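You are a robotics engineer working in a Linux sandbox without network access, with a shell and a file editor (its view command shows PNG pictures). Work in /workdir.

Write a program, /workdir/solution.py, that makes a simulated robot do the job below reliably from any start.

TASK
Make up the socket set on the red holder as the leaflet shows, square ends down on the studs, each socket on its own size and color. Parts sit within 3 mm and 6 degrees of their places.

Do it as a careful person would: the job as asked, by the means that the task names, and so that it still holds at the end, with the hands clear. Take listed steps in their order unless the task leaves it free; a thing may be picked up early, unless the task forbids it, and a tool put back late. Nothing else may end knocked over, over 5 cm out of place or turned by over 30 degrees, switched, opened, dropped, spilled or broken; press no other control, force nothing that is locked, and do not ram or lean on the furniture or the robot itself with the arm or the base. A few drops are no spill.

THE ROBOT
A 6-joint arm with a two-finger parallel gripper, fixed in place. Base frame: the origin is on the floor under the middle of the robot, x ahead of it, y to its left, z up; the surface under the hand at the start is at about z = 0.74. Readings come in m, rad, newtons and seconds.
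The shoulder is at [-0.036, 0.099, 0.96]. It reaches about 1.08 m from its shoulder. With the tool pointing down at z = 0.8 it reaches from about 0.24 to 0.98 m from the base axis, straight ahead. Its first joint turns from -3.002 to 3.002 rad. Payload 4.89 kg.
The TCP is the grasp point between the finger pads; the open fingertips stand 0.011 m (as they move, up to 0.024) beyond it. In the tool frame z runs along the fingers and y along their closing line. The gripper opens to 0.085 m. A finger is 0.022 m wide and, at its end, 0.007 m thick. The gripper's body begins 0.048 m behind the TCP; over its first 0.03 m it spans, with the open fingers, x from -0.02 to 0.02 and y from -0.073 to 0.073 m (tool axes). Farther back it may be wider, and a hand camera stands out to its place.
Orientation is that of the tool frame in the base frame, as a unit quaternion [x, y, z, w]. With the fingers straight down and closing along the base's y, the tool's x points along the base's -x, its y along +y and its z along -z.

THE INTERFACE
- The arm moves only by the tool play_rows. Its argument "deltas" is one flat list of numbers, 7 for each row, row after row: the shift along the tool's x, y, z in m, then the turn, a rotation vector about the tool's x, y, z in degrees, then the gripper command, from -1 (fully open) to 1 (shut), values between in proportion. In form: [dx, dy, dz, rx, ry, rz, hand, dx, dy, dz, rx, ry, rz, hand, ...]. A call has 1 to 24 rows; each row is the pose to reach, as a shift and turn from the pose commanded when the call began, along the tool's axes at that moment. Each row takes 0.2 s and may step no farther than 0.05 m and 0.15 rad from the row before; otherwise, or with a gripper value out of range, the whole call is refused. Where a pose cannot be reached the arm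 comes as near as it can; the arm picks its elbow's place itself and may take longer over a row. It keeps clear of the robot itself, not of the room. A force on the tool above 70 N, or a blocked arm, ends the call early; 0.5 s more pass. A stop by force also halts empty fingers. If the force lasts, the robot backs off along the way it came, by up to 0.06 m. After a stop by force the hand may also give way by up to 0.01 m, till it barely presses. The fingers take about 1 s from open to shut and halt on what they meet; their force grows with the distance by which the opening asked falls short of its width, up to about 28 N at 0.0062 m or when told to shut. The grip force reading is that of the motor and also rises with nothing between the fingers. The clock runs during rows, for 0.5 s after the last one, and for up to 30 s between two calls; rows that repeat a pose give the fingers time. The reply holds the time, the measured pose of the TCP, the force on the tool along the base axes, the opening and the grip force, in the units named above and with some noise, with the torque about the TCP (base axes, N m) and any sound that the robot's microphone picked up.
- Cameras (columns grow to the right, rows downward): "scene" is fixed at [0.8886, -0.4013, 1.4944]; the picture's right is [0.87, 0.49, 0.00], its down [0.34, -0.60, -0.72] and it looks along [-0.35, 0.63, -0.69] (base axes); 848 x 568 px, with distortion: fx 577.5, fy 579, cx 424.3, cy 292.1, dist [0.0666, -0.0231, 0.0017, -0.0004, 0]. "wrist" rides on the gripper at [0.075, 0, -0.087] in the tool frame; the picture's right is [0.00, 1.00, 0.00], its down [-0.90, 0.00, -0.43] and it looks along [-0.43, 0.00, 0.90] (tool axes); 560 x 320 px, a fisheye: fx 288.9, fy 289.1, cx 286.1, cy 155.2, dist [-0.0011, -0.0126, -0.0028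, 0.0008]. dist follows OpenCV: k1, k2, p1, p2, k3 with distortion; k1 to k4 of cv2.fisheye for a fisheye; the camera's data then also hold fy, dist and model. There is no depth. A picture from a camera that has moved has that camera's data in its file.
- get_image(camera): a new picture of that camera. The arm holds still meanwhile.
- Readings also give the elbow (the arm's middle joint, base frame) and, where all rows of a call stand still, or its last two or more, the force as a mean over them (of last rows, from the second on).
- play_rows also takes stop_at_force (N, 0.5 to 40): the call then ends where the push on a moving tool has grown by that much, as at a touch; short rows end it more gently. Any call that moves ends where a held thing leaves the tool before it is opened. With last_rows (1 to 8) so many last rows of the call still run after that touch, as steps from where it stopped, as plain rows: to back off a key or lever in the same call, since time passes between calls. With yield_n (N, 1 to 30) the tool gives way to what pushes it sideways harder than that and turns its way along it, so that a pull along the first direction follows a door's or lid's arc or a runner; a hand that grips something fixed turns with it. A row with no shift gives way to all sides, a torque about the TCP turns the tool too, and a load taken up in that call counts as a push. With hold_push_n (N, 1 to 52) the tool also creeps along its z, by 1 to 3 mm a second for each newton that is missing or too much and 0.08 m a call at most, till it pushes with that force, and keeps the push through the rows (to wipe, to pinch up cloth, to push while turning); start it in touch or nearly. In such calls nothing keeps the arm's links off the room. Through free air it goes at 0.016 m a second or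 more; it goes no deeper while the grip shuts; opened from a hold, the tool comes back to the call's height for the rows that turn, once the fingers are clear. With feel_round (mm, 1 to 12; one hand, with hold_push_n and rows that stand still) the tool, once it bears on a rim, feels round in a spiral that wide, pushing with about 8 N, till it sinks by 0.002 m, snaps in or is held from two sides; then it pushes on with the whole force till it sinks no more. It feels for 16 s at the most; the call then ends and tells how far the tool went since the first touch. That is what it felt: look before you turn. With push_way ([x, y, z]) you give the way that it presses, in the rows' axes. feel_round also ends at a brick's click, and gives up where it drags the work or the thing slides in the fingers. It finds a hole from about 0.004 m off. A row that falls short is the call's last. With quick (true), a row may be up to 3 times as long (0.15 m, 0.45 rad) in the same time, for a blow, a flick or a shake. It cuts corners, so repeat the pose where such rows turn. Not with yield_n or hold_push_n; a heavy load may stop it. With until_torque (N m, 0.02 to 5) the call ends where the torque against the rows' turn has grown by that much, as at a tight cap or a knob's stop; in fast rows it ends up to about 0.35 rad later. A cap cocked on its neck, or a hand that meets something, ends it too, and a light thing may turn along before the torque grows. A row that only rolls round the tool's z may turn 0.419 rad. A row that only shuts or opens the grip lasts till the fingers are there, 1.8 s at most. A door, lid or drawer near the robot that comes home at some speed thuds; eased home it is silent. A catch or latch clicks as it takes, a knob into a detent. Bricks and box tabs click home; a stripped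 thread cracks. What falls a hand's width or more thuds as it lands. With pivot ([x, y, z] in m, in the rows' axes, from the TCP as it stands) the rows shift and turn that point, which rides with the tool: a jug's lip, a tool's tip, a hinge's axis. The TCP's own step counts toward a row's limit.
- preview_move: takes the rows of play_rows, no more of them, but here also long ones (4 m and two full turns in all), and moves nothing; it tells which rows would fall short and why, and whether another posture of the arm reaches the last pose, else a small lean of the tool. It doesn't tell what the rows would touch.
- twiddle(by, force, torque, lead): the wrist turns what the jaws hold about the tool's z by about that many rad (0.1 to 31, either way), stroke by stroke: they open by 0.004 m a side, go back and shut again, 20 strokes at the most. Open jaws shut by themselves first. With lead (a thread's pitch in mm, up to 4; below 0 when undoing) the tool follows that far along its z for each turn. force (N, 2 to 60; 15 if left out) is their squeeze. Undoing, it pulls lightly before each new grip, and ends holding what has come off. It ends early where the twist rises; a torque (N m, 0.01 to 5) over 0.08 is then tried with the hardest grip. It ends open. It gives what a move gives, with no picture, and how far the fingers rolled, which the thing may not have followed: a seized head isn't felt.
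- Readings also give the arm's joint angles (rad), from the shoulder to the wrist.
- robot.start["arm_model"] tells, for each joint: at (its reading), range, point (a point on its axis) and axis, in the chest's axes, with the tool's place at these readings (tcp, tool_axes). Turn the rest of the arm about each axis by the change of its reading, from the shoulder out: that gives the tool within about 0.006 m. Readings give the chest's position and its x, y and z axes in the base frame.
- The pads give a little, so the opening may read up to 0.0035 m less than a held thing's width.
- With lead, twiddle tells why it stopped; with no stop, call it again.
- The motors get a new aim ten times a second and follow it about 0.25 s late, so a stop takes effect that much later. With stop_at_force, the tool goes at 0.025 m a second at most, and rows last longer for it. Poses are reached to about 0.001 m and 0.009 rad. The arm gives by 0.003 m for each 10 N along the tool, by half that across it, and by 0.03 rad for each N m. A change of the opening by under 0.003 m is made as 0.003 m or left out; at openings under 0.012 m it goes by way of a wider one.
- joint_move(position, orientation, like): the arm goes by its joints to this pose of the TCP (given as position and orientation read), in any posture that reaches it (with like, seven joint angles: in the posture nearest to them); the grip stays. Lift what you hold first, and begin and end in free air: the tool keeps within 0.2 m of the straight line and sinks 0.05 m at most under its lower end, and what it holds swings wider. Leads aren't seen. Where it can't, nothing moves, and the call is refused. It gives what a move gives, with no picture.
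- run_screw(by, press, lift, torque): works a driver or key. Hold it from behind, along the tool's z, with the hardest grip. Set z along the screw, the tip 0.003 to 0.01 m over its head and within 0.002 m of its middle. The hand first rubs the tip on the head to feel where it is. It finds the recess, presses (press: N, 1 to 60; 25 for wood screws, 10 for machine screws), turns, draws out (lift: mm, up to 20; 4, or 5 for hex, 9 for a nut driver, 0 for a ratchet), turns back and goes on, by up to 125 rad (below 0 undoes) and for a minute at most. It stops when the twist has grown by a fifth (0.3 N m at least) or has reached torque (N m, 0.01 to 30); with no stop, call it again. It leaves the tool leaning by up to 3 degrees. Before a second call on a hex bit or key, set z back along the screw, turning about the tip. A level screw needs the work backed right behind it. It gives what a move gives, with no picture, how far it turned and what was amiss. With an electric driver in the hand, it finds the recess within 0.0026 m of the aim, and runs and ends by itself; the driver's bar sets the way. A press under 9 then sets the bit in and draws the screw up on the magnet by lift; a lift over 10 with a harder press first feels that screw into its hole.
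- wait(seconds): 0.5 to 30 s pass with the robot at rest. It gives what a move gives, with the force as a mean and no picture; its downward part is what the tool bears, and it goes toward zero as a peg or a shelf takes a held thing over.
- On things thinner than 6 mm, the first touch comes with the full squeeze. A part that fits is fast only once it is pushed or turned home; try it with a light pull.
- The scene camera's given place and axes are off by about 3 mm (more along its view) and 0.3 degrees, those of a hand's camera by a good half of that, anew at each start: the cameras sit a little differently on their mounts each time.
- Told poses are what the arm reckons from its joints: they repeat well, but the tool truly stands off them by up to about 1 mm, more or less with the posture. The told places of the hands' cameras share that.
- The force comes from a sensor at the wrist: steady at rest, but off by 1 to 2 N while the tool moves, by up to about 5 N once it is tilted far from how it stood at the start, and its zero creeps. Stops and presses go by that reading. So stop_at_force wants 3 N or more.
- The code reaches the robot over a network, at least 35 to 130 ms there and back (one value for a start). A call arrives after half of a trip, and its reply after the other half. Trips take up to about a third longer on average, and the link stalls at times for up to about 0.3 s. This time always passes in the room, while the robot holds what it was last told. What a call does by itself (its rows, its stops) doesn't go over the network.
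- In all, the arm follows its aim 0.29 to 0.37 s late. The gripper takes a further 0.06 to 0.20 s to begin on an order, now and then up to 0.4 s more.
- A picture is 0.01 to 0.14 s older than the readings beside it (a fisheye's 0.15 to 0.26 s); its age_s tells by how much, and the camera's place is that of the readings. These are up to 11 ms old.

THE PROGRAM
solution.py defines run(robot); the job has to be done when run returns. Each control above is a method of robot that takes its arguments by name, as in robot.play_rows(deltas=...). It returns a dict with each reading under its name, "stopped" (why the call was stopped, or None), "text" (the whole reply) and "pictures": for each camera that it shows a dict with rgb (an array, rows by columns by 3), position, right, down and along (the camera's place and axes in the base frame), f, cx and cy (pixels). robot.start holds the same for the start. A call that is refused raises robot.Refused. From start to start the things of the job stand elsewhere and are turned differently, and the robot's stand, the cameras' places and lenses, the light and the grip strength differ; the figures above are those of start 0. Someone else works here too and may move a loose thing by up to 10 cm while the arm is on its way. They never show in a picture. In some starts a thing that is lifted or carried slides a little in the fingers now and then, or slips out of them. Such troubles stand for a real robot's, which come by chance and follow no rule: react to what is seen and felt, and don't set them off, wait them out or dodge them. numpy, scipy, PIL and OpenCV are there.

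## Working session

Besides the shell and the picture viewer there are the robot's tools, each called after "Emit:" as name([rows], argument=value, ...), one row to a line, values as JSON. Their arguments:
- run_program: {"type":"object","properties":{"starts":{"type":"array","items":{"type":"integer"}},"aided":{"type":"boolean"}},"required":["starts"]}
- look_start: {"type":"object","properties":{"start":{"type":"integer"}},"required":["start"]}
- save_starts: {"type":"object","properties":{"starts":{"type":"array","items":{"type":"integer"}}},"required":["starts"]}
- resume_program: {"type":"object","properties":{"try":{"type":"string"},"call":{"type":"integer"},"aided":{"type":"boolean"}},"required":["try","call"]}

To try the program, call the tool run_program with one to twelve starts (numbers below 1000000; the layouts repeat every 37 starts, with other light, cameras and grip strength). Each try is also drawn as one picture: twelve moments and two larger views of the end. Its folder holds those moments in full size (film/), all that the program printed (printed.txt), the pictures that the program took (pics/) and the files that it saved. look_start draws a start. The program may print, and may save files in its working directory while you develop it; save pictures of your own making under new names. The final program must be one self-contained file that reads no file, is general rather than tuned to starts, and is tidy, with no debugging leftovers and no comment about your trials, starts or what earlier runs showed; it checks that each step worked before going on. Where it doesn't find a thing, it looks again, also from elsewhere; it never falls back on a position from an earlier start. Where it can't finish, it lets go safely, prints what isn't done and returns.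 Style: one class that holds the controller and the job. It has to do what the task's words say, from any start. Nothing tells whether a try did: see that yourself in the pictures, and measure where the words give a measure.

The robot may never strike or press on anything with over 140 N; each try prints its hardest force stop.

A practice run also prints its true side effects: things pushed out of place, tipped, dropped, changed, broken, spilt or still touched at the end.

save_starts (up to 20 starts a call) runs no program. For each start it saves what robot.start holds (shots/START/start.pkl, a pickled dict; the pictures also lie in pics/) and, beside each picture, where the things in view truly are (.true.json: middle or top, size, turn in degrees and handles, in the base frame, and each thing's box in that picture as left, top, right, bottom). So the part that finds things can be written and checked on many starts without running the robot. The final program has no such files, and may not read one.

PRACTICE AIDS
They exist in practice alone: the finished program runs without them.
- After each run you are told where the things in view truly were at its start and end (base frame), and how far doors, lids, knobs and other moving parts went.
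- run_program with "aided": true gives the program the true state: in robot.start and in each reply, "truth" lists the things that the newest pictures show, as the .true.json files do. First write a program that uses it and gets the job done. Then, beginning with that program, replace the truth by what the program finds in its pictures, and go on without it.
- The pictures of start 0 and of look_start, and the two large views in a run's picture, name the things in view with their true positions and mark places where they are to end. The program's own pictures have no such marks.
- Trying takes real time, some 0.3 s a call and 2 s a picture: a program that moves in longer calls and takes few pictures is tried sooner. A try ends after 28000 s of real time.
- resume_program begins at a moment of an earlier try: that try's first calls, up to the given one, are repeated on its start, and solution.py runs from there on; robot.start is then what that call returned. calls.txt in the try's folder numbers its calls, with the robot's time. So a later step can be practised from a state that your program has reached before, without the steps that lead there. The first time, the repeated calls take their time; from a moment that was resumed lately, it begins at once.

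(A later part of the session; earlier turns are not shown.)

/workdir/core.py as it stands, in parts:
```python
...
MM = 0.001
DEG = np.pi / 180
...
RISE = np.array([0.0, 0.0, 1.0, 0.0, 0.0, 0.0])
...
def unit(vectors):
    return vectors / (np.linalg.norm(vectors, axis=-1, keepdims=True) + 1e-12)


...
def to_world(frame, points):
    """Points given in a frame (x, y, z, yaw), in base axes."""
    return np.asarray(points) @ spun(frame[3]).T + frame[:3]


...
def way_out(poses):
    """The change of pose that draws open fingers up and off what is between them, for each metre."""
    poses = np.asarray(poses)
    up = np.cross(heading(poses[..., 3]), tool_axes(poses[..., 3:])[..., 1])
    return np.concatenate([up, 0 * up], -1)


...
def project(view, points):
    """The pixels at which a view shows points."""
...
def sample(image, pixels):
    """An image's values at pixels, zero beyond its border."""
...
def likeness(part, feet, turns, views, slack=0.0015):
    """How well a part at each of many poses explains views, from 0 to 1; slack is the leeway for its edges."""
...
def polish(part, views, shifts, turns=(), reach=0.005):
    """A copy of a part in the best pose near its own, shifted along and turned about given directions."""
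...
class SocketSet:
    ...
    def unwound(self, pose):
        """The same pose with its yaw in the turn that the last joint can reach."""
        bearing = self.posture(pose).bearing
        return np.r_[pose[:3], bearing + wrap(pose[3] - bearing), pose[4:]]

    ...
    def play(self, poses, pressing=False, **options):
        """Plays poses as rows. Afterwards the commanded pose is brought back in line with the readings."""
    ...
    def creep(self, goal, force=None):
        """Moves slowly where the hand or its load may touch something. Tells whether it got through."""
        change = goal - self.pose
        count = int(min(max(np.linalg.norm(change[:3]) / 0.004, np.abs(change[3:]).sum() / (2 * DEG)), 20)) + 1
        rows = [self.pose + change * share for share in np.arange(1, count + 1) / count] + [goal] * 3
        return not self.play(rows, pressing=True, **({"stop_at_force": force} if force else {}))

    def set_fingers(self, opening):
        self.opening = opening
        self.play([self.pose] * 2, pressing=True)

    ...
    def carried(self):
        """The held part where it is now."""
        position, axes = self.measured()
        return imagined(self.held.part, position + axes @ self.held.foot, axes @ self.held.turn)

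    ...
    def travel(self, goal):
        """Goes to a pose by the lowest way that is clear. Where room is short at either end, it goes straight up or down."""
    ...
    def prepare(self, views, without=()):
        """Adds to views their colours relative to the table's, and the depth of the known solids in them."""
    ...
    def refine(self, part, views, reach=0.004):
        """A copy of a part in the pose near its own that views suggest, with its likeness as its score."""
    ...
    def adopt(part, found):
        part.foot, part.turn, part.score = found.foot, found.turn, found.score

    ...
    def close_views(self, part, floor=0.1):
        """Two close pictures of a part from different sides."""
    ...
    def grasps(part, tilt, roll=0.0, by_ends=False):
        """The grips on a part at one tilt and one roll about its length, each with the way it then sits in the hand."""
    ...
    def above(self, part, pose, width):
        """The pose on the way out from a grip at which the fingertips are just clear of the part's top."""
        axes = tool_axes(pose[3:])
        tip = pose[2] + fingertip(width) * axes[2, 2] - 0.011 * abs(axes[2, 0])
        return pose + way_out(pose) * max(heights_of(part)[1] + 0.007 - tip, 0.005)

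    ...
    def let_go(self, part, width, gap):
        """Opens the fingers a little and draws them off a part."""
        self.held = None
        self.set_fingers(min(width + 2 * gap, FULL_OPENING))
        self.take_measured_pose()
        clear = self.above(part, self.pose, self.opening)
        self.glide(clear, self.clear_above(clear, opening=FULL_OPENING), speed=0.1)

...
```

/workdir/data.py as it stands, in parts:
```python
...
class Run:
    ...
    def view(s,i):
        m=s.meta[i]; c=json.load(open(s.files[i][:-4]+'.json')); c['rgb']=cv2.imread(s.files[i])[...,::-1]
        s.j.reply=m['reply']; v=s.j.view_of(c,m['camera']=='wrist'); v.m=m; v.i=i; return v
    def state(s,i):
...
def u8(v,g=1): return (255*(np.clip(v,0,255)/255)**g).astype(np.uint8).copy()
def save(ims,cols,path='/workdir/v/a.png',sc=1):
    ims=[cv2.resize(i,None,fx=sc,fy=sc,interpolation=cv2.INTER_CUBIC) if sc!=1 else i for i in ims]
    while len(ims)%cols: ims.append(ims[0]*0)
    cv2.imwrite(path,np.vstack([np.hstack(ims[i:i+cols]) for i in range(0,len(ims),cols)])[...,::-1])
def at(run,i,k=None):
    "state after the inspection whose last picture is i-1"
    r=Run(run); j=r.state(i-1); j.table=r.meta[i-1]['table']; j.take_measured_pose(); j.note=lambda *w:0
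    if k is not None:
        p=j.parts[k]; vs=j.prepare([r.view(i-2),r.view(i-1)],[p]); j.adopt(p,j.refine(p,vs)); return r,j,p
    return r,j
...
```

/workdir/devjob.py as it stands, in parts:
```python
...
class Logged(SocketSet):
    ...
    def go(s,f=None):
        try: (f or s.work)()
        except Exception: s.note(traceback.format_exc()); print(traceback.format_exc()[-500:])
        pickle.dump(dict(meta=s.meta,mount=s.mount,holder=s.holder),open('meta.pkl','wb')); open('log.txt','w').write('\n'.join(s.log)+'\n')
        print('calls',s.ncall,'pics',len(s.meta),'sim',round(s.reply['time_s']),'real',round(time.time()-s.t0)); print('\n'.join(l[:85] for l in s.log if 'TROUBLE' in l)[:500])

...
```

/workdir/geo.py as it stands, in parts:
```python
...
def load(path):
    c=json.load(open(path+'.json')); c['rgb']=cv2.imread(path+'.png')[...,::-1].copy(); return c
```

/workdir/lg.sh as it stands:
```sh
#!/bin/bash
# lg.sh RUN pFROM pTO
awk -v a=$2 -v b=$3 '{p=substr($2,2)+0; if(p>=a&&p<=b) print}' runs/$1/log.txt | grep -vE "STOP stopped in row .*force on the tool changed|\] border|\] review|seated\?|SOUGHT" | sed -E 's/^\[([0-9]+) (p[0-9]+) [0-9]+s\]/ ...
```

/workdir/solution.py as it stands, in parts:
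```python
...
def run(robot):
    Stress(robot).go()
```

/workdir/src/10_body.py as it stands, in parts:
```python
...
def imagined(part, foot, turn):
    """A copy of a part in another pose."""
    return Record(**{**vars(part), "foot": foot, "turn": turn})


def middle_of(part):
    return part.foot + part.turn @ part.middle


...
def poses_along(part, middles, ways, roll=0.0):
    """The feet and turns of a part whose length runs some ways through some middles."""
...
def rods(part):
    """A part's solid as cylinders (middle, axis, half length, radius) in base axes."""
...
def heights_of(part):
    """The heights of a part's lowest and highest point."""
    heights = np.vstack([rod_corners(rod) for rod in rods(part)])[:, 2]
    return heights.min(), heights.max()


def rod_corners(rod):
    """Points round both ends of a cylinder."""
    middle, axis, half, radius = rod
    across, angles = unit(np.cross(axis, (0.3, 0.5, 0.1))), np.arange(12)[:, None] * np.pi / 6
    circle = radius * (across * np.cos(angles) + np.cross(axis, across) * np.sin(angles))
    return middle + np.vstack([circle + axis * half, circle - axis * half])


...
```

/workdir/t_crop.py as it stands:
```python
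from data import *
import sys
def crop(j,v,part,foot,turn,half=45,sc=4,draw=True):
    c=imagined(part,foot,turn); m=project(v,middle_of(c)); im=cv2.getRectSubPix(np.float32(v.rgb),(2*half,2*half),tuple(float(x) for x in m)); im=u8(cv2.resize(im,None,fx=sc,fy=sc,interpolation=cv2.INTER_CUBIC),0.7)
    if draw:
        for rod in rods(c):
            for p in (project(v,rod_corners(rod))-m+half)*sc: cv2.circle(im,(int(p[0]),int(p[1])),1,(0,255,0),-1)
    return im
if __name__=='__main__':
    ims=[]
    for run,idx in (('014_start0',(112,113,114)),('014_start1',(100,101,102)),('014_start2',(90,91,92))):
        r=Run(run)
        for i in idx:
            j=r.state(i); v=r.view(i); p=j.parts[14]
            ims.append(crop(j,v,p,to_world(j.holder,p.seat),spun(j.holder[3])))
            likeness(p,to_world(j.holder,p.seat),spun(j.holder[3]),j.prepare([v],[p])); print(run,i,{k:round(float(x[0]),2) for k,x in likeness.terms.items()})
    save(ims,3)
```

```bash
cd /workdir; ./lg.sh 016_start7 471 476 130 | awk '!/press/ || ++n<8 || n>17' ; ./lg.sh 016_start9 525 546 130 | awk '!/press/ || ++n<6 || n>17'
```

```text
1525 p471 checked 0.748 [0.534 0.193 0.758] [0.054 -0.046 0.997]
1525 p471 -- ratchet
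1529 p473 inspect 0.7813 [1.93 1.73 -0.146]
1529 p473 pick [0.52 0.208 0.77] [-228. 0. -18.] w 0.016 room 0.001082
1532 p473 grip ratchet 0.0143
1537 p474 press 6.4 [0. 0. 0.] 0 -0.12 [3. -1.1 10.4]
1538 p474 press 10.1 [3. 0. 10.4] 0 0.02 [0.5 -0.2 -5.1]
1539 p474 press 10.4 [-3. 0. 10.4] 0 0.03 [0.6 -0.7 -5.1]
1539 p474 caught? ratchet 0.08953
1540 p474 press 6.4 [2.5 0. 0.9] 0 -0.08 [-1.2 4.7 8.]
1541 p474 press 5.9 [1.3 2.2 0.9] 0 -0.22 [-4.1 -0.9 8.2]
1542 p474 press 5.8 [-1.2 2.2 0.9] 0 -0.23 [2.6 -5.1 7.1]
1543 p474 press 5.8 [-2.5 0. 0.9] 0 -0.2 [7.5 -3. 6.6]
1554 p474 press 5 [-0.7 -4.8 0.9] 0 -0.35 [16.1 10.5 2.]
1555 p474 press 4.4 [2. -4.4 0.9] 0 -0.27 [9.8 14. 1.4]
1556 p474 press 4.2 [4. -2.6 0.9] 0 -0.21 [1.6 14.8 1.5]
1556 p474 TROUBLE the ratchet did not go onto its seat
1558 p474 PUT [0.26 0.278 0.775] [40. -4. -15.]
1564 p474 -- ratchet
1568 p476 inspect 0.3313 [0.115 2.308 5.073]
1568 p476 TROUBLE the ratchet is no longer where it was
1570 p476 SEEK ratchet [0.246 0.262 0.765]
1581 p525 checked 0.7781 [0.599 0.09 0.758] [0.07 -0.038 0.997]
1581 p525 -- ratchet
1585 p527 inspect 0.7343 [1.452 3.037 -1.184]
1585 p527 pick [0.585 0.106 0.769] [-29. -0. -18.] w 0.016 room -0.0002415
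1587 p527 TROUBLE the fingers met something on their way to the ratchet
1589 p527 -- ratchet
1593 p529 inspect 0.7475 [0.422 1.747 -2.267]
1593 p529 pick [0.583 0.103 0.767] [-31. -0. 9.] w 0.016 room -0.002232
1595 p529 TROUBLE the fingers met something on their way to the ratchet
1597 p529 -- ratchet
1601 p531 inspect 0.7505 [4.233 6.343 -1.717]
1601 p531 pick [0.588 0.111 0.768] [-31. 0. 0.] w 0.016 room 0.0004914
1604 p531 grip ratchet 0.0166
1609 p532 press 4.4 [0. 0. 0.] 0 -0.08 [2.5 -0.8 3.8]
1610 p532 press 9.2 [3. 0. 8.4] 0 0.04 [0.1 0. -5.]
1611 p532 press 9.2 [-3. 0. 8.4] 0 0.03 [0.4 -0.6 -4.5]
1611 p532 caught? ratchet 0.1281
1612 p532 press 4.2 [2.5 0. -1.1] 0 -0.1 [-6.5 5.5 7.3]
1613 p532 press 2.7 [1.3 2.2 -1.1] 0 -0.39 [-5.5 0.6 4.2]
1626 p532 press 4.4 [-0.7 -4.8 -1.1] 0 -0.24 [4.8 6.8 3.7]
1627 p532 press 4.6 [2. -4.4 -1.1] 0 -0.15 [0.2 7.9 5.5]
1628 p532 press 4.7 [4. -2.6 -1.1] 0 -0.17 [-6.6 8.2 6.6]
1628 p532 TROUBLE the ratchet did not go onto its seat
1630 p532 PUT [0.438 0.302 0.777] [-76. 8. -3.]
1636 p532 -- ratchet
1640 p534 inspect 0.6841 [3.706 0.682 -7.765]
1640 p534 pick [0.442 0.301 0.774] [-77. 0. 0.] w 0.016 room 0.007042
1643 p534 grip ratchet 0.016
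1648 p535 press 7.5 [0. 0. 0.] 0 -0.33 [-1.9 1.8 14.5]
1649 p535 press 10 [3. 0. 11.5] 0 -0.04 [-5.2 3.2 -5.]
1650 p535 press 11.5 [-3. 0. 11.5] 0 0.01 [-0.4 0.2 -3.6]
1650 p535 caught? ratchet 1.098
1651 p535 press 7.7 [0. 0. 0.5] 0 -0.32 [-4.2 1.4 15.1]
1659 p538 SEEK ratchet [0.613 0.182 0.775]
1667 p542 candidate 0.7574 [0.624 0.189 0.772] [0.557 0.368 -0.744]
1672 p544 checked 0.7576 [0.624 0.189 0.775] [0.292 0.195 -0.936]
1672 p544 -- ratchet
1676 p546 inspect 0.738 [-0.835 0.395 -1.088]
1676 p546 pick [0.612 0.206 0.79] [-55. 0. 0.] w 0.016 room 0.005515
1679 p546 grip ratchet 0.0141
1680 p546 PUT [0.384 0.378 0.776] [-55. 0. 0.]
1685 p546 -- ratchet
```

```bash
cd /workdir; cat > t_over.py <<'E'
"t_over.py RUN PART idx...: pictures with the believed pose of a part"
from t_crop import *
import sys
def over(run,k,i,state=None,half=None):
    r=Run(run); v=r.view(i); j=r.state(state or i); p=j.parts[k]
    if j.held and j.held.part is p: p=j.carried()
    im=u8(v.rgb,0.8)
    if p.foot is not None:
        for rod in rods(p):
            for q in project(v,rod_corners(rod)): cv2.circle(im,(int(q[0]),int(q[1])),1,(0,255,0),-1)
    cv2.putText(im,f'{run[4:]} {i}',(40,20),0,0.6,(255,255,0),2)
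    return im
if __name__=='__main__':
    save([over(a.split(':')[0],int(a.split(':')[1]),int(i)) for a in sys.argv[1:] for i in a.split(':')[2].split(',')],2)
E
python t_over.py 016_start7:16:471,473,474,475 016_start9:16:525,531
```

```text
(no output)
```

View /workdir/v/a.png

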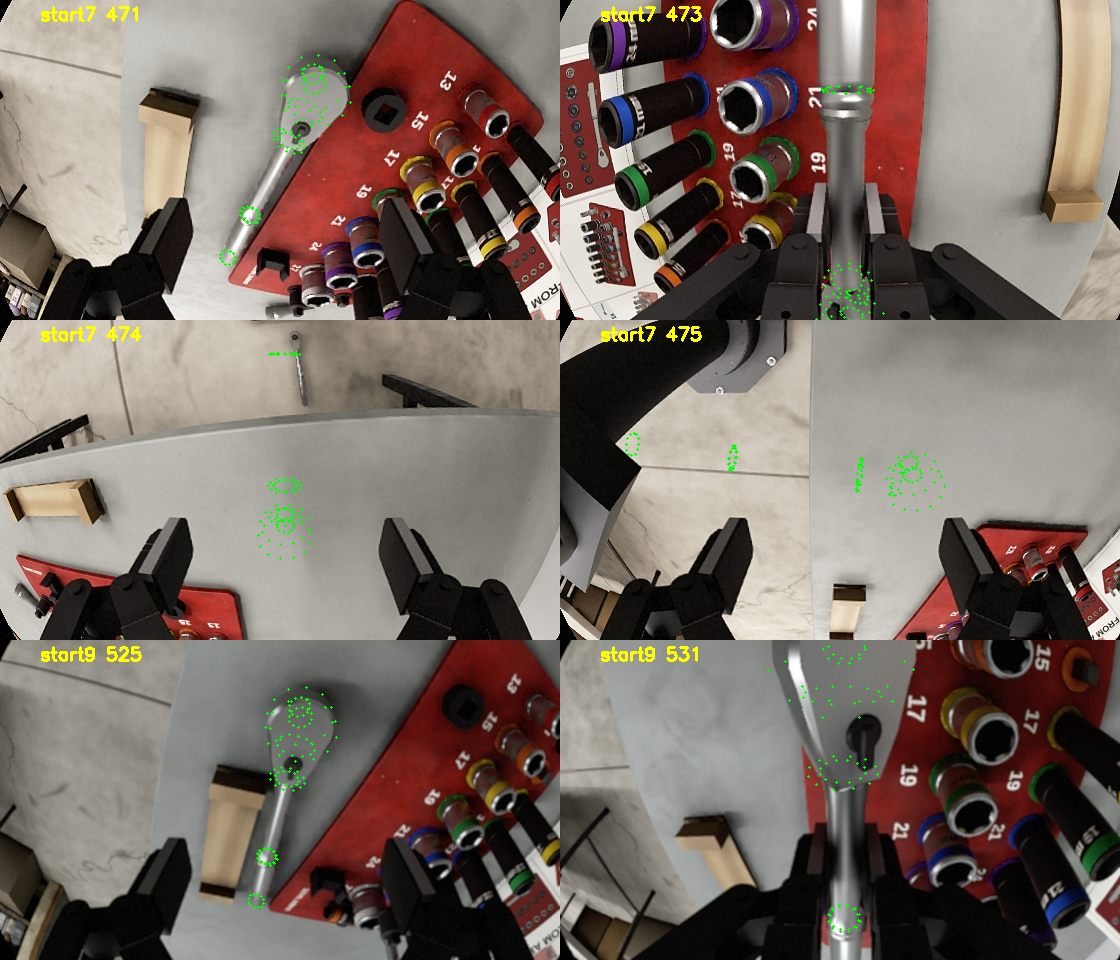

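```bash
cd /workdir; cat >> devjob.py <<'E'
def restore(s,run,i):
    "the program's state as it was at picture i of a run; resume at call meta[i]['call']"
    import glob
    p=pickle.load(open(glob.glob(f'/workdir/runs/{run}')[0]+'/meta.pkl','rb')); m=p['meta'][i]
    s.mount=p['mount']; s.holder=m['holder']; s.leaflet=m['leaflet']; s.rest=m['rest']; s.table=m['table']
    for q,(f,t,st) in zip(s.parts,m['parts']): q.foot,q.turn,q.seated=f,t,st
    return s
E
python - <<'E'
from data import *
r=Run('015_start5'); print([(i,r.meta[i]['call'],r.meta[i]['stage']) for i in range(66,73)])
E
sed -n '410,415p' runs/015_start5/calls.txt | cut -c1-80
cat > solution.py <<'E'
import sys
sys.path.insert(0, '/workdir')
from devjob import *
def run(robot):
    s=restore(Logged(robot),'015_start5',70)
    def f():
        p=s.parts[16]
        def state(): 
            vs=s.prepare(s.close_views(p),[p]); q=polish(p,vs,np.eye(3),p.turn.T,0.004); s.adopt(p,q)
            print('  roll',round(np.arcsin(q.turn[2,1])/DEG,1),'pitch',round(np.arcsin(q.turn[2,0])/DEG,1),'z',round(middle_of(q)[2]/MM-740,1),round(q.score,2))
        state()
        for roll,dx in ((0,0),(0,-12),(0,12),(0,30),(0,70),(10,0),(20,0),(30,0),(-30,0)):
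            g=s.grasps(p,0,roll*DEG); g=min(g,key=lambda g:abs(s.unwound(g.pose)[3]-s.pose[3]))
            pose=s.unwound(g.pose); pose[:3]+=p.turn[:,0]*dx*MM; pose+=way_out(pose)*(0.005 if roll else 0)
            s.opening=0.026; s.travel(s.above(p,pose,g.width)+RISE*0.012); ok=s.creep(pose,force=10); s.set_fingers(0.); s.play([s.pose]*3,pressing=True)
            print(roll,dx,ok,s.reply['gripper_width'],s.reply['contact_force']); s.let_go(p,0.018,0.004)
            if roll: state()
    s.go(f)
E
```

```text
[(66, 382, 'extension'), (67, 388, 'extension'), (68, 409, 'check'), (69, 411, 'ratchet'), (70, 413, 'ratchet'), (71, 419, 'ratchet'), (72, 429, 'check')]
410 1063.4 s play_rows
411 1063.5 s get_image
412 1067.4 s play_rows
413 1067.5 s get_image
414 1070.5 s play_rows
415 1074.3 s play_rows
```

Emit:
resume_program(try="runs/015_start5", call=413)

```text
start 5: the program ran to its end; ended at 1223 s after 74 calls; force stops 0; side effects: none; picture: runs/017_start5/film.png
truly, at the start (base frame, m): socket holder middle [0.676, 0.379, 0.759], turned -44.0 degrees; red banded socket middle [0.459, 0.387, 0.759], turned 132.0 degrees; red banded deep socket middle [1.029, 0.266, 0.779], turned -155.0 degrees; orange banded socket middle [0.81, 0.018, 0.759], turned -152.0 degrees; orange banded deep socket middle [0.638, 0.108, 0.779], turned -59.0 degrees; yellow banded socket middle [0.555, 0.587, 0.759], turned -111.0 degrees; yellow banded deep socket middle [0.859, 0.238, 0.779], turned -84.0 degrees; green banded socket middle [0.318, 0.432, 0.759], turned 168.0 degrees; green banded deep socket middle [0.398, 0.67, 0.779], turned -23.0 degrees; blue banded socket middle [1.031, 0.079, 0.759], turned 137.0 degrees; blue banded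 deep socket middle [0.345, 0.617, 0.779], turned 111.0 degrees; purple banded socket middle [0.783, -0.028, 0.759], turned 108.0 degrees; purple banded deep socket middle [0.484, 0.601, 0.779], turned 60.0 degrees; white banded socket middle [0.927, 0.11, 0.759], turned -143.0 degrees; white banded deep socket middle [0.397, 0.4, 0.779], turned 130.0 degrees; square drive adapter middle [0.383, 0.528, 0.759], turned 160.0 degrees
truly, at the end (base frame, m): socket holder middle [0.676, 0.379, 0.759], turned -44.0 degrees; red banded socket middle [0.561, 0.48, 0.771], turned 138.0 degrees; red banded deep socket middle [0.612, 0.531, 0.791], turned -132.0 degrees; orange banded socket middle [0.588, 0.454, 0.771], turned -132.0 degrees; orange banded deep socket middle [0.639, 0.505, 0.791], turned -42.0 degrees; yellow banded socket middle [0.616, 0.426, 0.771], turned -42.0 degrees; yellow banded deep socket middle [0.667, 0.478, 0.791], turned -132.0 degrees; green banded socket middle [0.646, 0.398, 0.771], turned -132.0 degrees; green banded deep socket middle [0.696, 0.449, 0.791], turned -42.0 degrees; blue banded socket middle [0.677, 0.367, 0.771], turned 138.0 degrees; blue banded deep socket middle [0.727, 0.419, 0.791], turned 48.0 degrees; purple banded socket middle [0.71, 0.335, 0.771], turned 138.0 degrees; purple banded deep socket middle [0.76, 0.387, 0.791], turned 48.0 degrees; white banded socket middle [0.746, 0.3, 0.771], turned -134.0 degrees; white banded deep socket middle [0.796, 0.352, 0.791], turned 138.0 degrees; square drive adapter middle [0.783, 0.263, 0.771], turned 138.0 degrees
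  roll -0.1 pitch -0.4 z 29.3 0.74
0 0 True 0.016 [-0.2, 0.9, 0.0]
0 -12 False 0.016 [-0.1, 0.8, 1.6]
0 12 True 0.016 [0.4, 0.6, 0.5]
0 30 True 0.016 [0.5, 0.8, 0.2]
0 70 True 0.0189 [0.1, 0.8, 0.3]
10 0 True 0.016 [-0.4, 0.9, 0.5]
  roll -0.2 pitch -0.4 z 29.4 0.73
20 0 True 0.0141 [-0.3, 1.5, 0.6]
  roll -0.4 pitch -0.2 z 29.2 0.74
30 0 True 0.0141 [0.4, 1.4, 1.1]
  roll -0.1 pitch -0.4 z 29.4 0.73
-30 0 True 0.0141 [1.6, -0.5, -1.7]
  roll -0.1 pitch -0.4 z 29.2 0.74
calls 74 pics 10 sim 1223 real 67
```

```bash
cd /workdir; cat >> t_crop.py <<'E'
def drawr(v,p,half=100,sc=2.7,at=(0.03,0,0.025)):
    m=project(v,p.foot+p.turn@at); im=cv2.getRectSubPix(np.float32(v.rgb),(2*half,2*half),tuple(float(x) for x in m)); im=u8(cv2.resize(im,None,fx=sc,fy=sc,interpolation=cv2.INTER_CUBIC),0.8)
    pts=[(x,s*y,z) for x,y in HEAD for s in (1,-1) for z in HEAD_FACES]+[(LEVER[0]+LEVER[2]*np.cos(a),LEVER[2]*np.sin(a),LEVER[1]) for a in np.arange(8)*np.pi/4]+[(a*0.00635,b*0.00635,0) for a in (1,-1) for b in (1,-1)]
    pts+=[(x,s*r,HANDLE_HEIGHT) for a,b,r in HANDLE for x in np.linspace(a,b,5) for s in (1,-1)]
    for q,z in zip((project(v,p.foot+np.array(pts)@p.turn.T)-m+half)*sc,pts): cv2.circle(im,(int(q[0]),int(q[1])),2,(0,255,0) if z[2]>0.02 else (255,255,0),-1)
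    return im
E
cat > t_x.py <<'E'
from t_crop import *
ims=[]
for run,i in (('016_start7',473),('016_start9',531)):
    r,j,p=at(run,i,16); print(p.score,np.arcsin(p.turn[2,:2])/DEG,p.foot,heights_of(p))
    vs=j.prepare([r.view(i-2),r.view(i-1)],[p]); ims+=[drawr(v,p,100,1.8) for v in vs]
    for k in range(3):
        p=polish(p,vs,np.eye(3),p.turn.T,0.003); print(' ',p.score,np.arcsin(p.turn[2,:2])/DEG,p.foot)
    j=r.state(i); v=r.view(i); ims.append(drawr(v,j.carried(),150,1.2,(0.06,0,0.025) if 'start9' in run else (0.11,0,0.025)))
save(ims,3)
E
python t_x.py
```

```text
0.7812873444863322 [-3.971  2.775] [0.465 0.272 0.741] (np.float64(0.740338805518631), np.float64(0.7764957590612683))
  0.7805050238688195 [-4.048  2.815] [0.465 0.272 0.741]
  0.7802851523466948 [-4.049  2.819] [0.465 0.272 0.741]
  0.780390524620691 [-4.049  2.787] [0.465 0.272 0.741]
0.7459604643283633 [-7.653  2.887] [0.517 0.157 0.743] (np.float64(0.7283025267375717), np.float64(0.7795620267536447))
  0.7503767870262794 [-8.169  3.402] [0.517 0.157 0.743]
  0.7507805627504917 [-8.341  3.397] [0.516 0.157 0.743]
  0.7510440397457376 [-8.404  3.384] [0.516 0.157 0.744]
```

View /workdir/v/a.png

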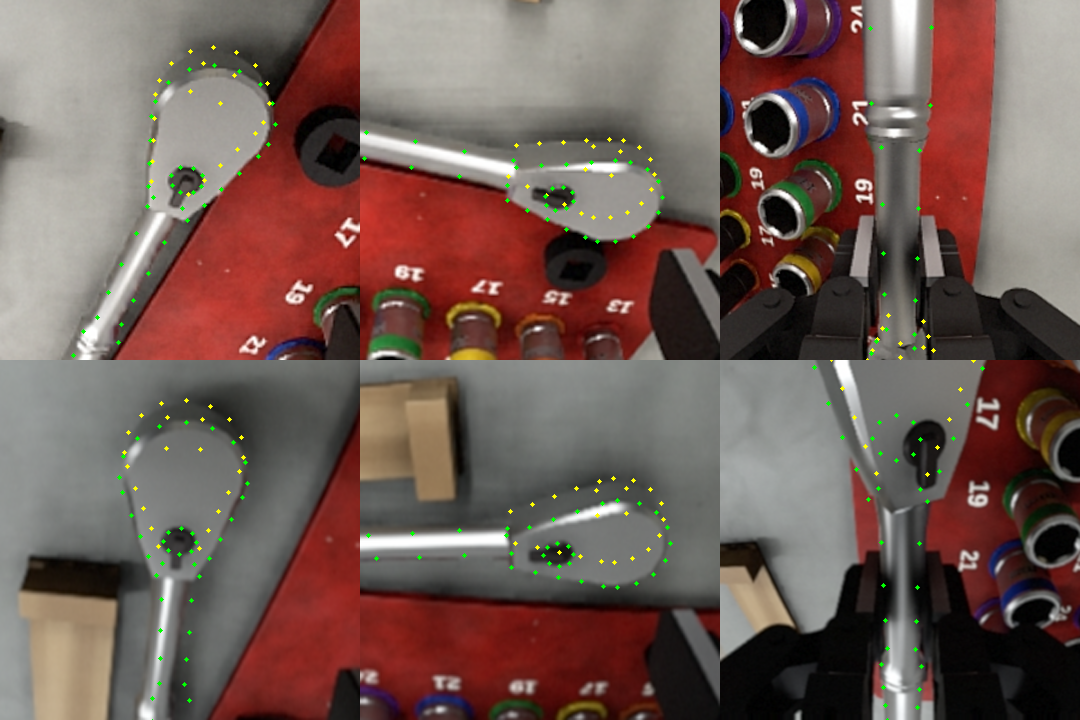

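```bash
cd /workdir; cat > t_x.py <<'E'
from t_crop import *
ims=[]
for run,idx in (('016_start7',range(465,523)),):
    r=Run(run); j=r.state(470); out=[]
    for x in (0.057,0.199):
        c=to_world(j.rest,(x,0,0.02)); L=[]
        for i in idx:
            v=r.view(i); d=np.linalg.norm(v.position-c); px=project(v,c)
            if 40<px[0]<520 and 40<px[1]<280 and sample(v.free,px[None])[0]>0: L.append((d,i,v))
        for d,i,v in sorted(L,key=lambda t:t[0])[:4]:
            m=project(v,c); half=45; sc=3; im=cv2.getRectSubPix(np.float32(v.rgb),(2*half,2*half),tuple(float(x) for x in m)); im=u8(cv2.resize(im,None,fx=sc,fy=sc,interpolation=cv2.INTER_CUBIC),0.8)
            for q in (project(v,to_world(j.rest,[(x+a*0.008,b*0.018,z) for a in (1,-1) for b in (1,-1) for z in (0,0.022)]))-m+half)*sc: cv2.circle(im,(int(q[0]),int(q[1])),2,(0,255,0),-1)
            ims.append(im)
save(ims,4)
E
python t_x.py
```

```text
(no output)
```

View /workdir/v/a.png

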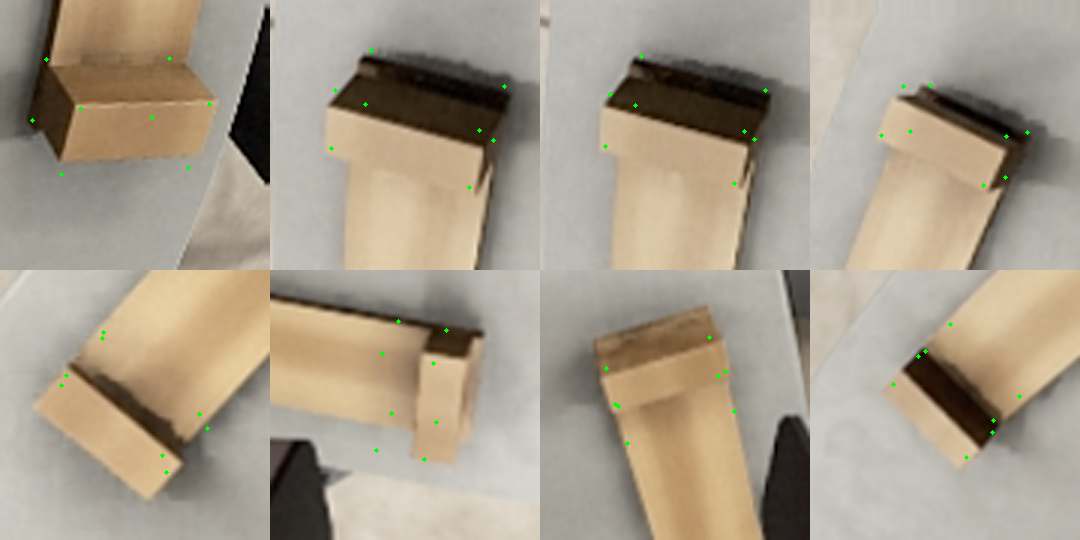

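```bash
cd /workdir; ./lg.sh 016_start7 392 398 130 | grep -E "cand|check|SEEK";  ./lg.sh 016_start8 475 484 130 | grep -E "cand|check|SEEK|pick|grip"; ./lg.sh 016_start10 378 398 130 | grep -E "cand|check|SEEK"; python t_over.py 016_start7:15:394,398 016_start8:15:477,481 016_start10:15:380,398
```

```text
1295 p392 SEEK extension [0.778 0.16 0.833]
1303 p396 candidate 0.7287 [0.647 0.242 0.795] [-0.426 0.869 0.251]
1308 p398 checked 0.7528 [0.645 0.245 0.797] [-0.455 0.864 0.215]
1551 p475 pick [0.71 -0.037 0.802] [0. 0. 0.] w 0.014 room 0.03943
1554 p475 grip extension 0.0152
1559 p475 SEEK extension [0.748 0.198 0.835]
1567 p479 candidate 0.716 [0.77 0.066 0.75] [-0.483 0.859 0.17]
1571 p481 checked 0.7334 [0.771 0.066 0.75] [-0.501 0.848 0.174]
1575 p483 pick [0.765 0.077 0.77] [-240. -30. 0.] w 0.014 room 0.005487
1579 p483 grip extension 0.0228
1583 p483 SEEK extension [0.748 0.198 0.835]
1261 p378 SEEK extension [0.799 0.248 0.824]
1269 p382 candidate 0.6963 [0.902 0.185 0.747] [-0.466 -0.885 0.005]
1273 p384 checked 0.6972 [0.904 0.185 0.75] [0.423 0.875 0.235]
1273 p384 candidate 0.6938 [0.905 0.183 0.748] [0.399 0.889 0.225]
1273 p384 candidate 0.6834 [0.897 0.188 0.748] [0.328 0.941 0.08]
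1300 p396 candidate 0.7275 [0.507 0.223 0.755] [0.834 -0.552 -0.017]
1305 p398 checked 0.7515 [0.507 0.225 0.756] [0.854 -0.52 0.027]
```

View /workdir/v/a.png

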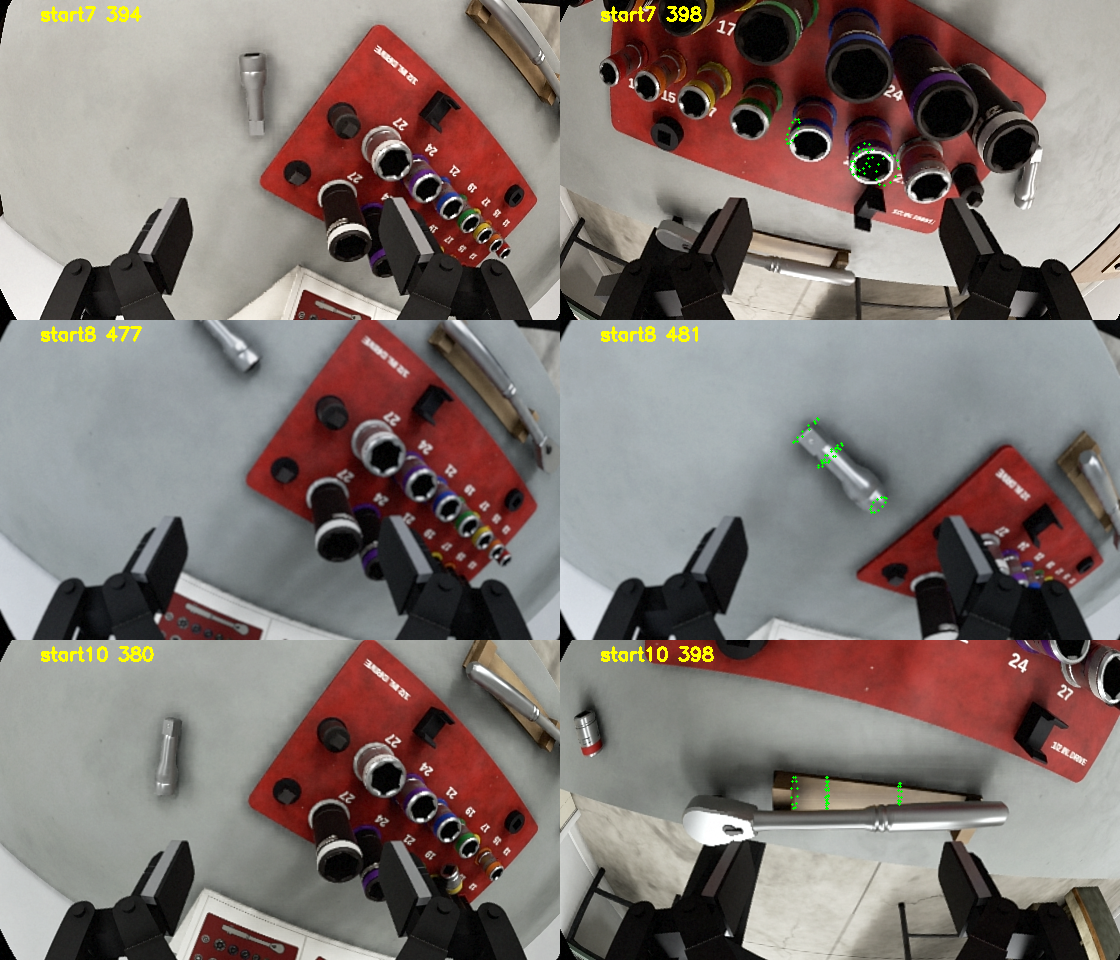

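```bash
cd /workdir; cat > t_x.py <<'E'
from t_crop import *
ims=[]
r=Run('016_start8'); j=r.state(481); p=j.parts[15]
ax=-unit(p.turn[:,2]*(1,1,0)); ax=unit(ax-UP*0.075); f,t=poses_along(p,np.r_[middle_of(p)[:2],0.749],ax); q=imagined(p,f,t)
vs=j.prepare([r.view(i) for i in (479,480,481,482)],[p]); q=polish(q,vs,np.eye(3)[:2],UP); print(q.score,{k:round(float(x[0]),2) for k,x in likeness.terms.items()})
likeness(p,p.foot,p.turn,vs); print({k:round(float(x[0]),2) for k,x in likeness.terms.items()})
ims+=[crop(j,v,q,q.foot,q.turn,half=67,sc=2) for v in vs]
for run,i,k in (('016_start7',57,0),('016_start8',242-2,6),('016_start9',286-2,5)):
    r=Run(run); j=r.state(i); p=j.parts[k]; vs=j.prepare([r.view(n) for n in (i,i+1)],[p]); q=j.refine(p,vs); print(q.score,q.turn[:,2],{k:round(float(x[0]),2) for k,x in likeness.terms.items()})
    ims+=[crop(j,v,q,q.foot,q.turn,half=67,sc=2) for v in vs]
r=Run('016_start7'); i=385; j=r.state(i); p=j.parts[14]; vs=j.prepare([r.view(n) for n in (i,i+1)],[p]); q=j.refine(p,vs); print(q.score,q.turn[:,2],{k:round(float(x[0]),2) for k,x in likeness.terms.items()})
ims+=[crop(j,v,q,q.foot,q.turn,half=67,sc=2) for v in vs]
save(ims,4)
E
python t_x.py
```

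```text
0.7009150409570228 {'left': 0.62, 'right': 0.68, 'ends': 0.59, 'body': 0.98}
{'left': 0.61, 'right': 0.69, 'ends': 0.59, 'body': 0.98}
0.7148035892939143 [-0.92   0.393  0.006] {'left': 0.34, 'right': 0.55, 'ends': 0.82, 'body': 0.52, 'band': 0.97, 'band edge': 0.87, 'bore': 0.87}
0.6744809338371767 [-0.303  0.953  0.002] {'left': 0.64, 'right': 0.39, 'ends': 0.38, 'body': 0.96, 'band': 0.98, 'band edge': 0.86, 'bore': 0.45}
0.694382968454969 [-0.984 -0.177  0.002] {'left': 0.44, 'right': 0.68, 'ends': 0.6, 'body': 0.65, 'band': 0.98, 'band edge': 0.88, 'bore': 0.45}
0.618562370372985 [ 0.986 -0.148 -0.079] {'left': 0.71, 'right': 0.54, 'ends': 0.66, 'body': 0.58}
```

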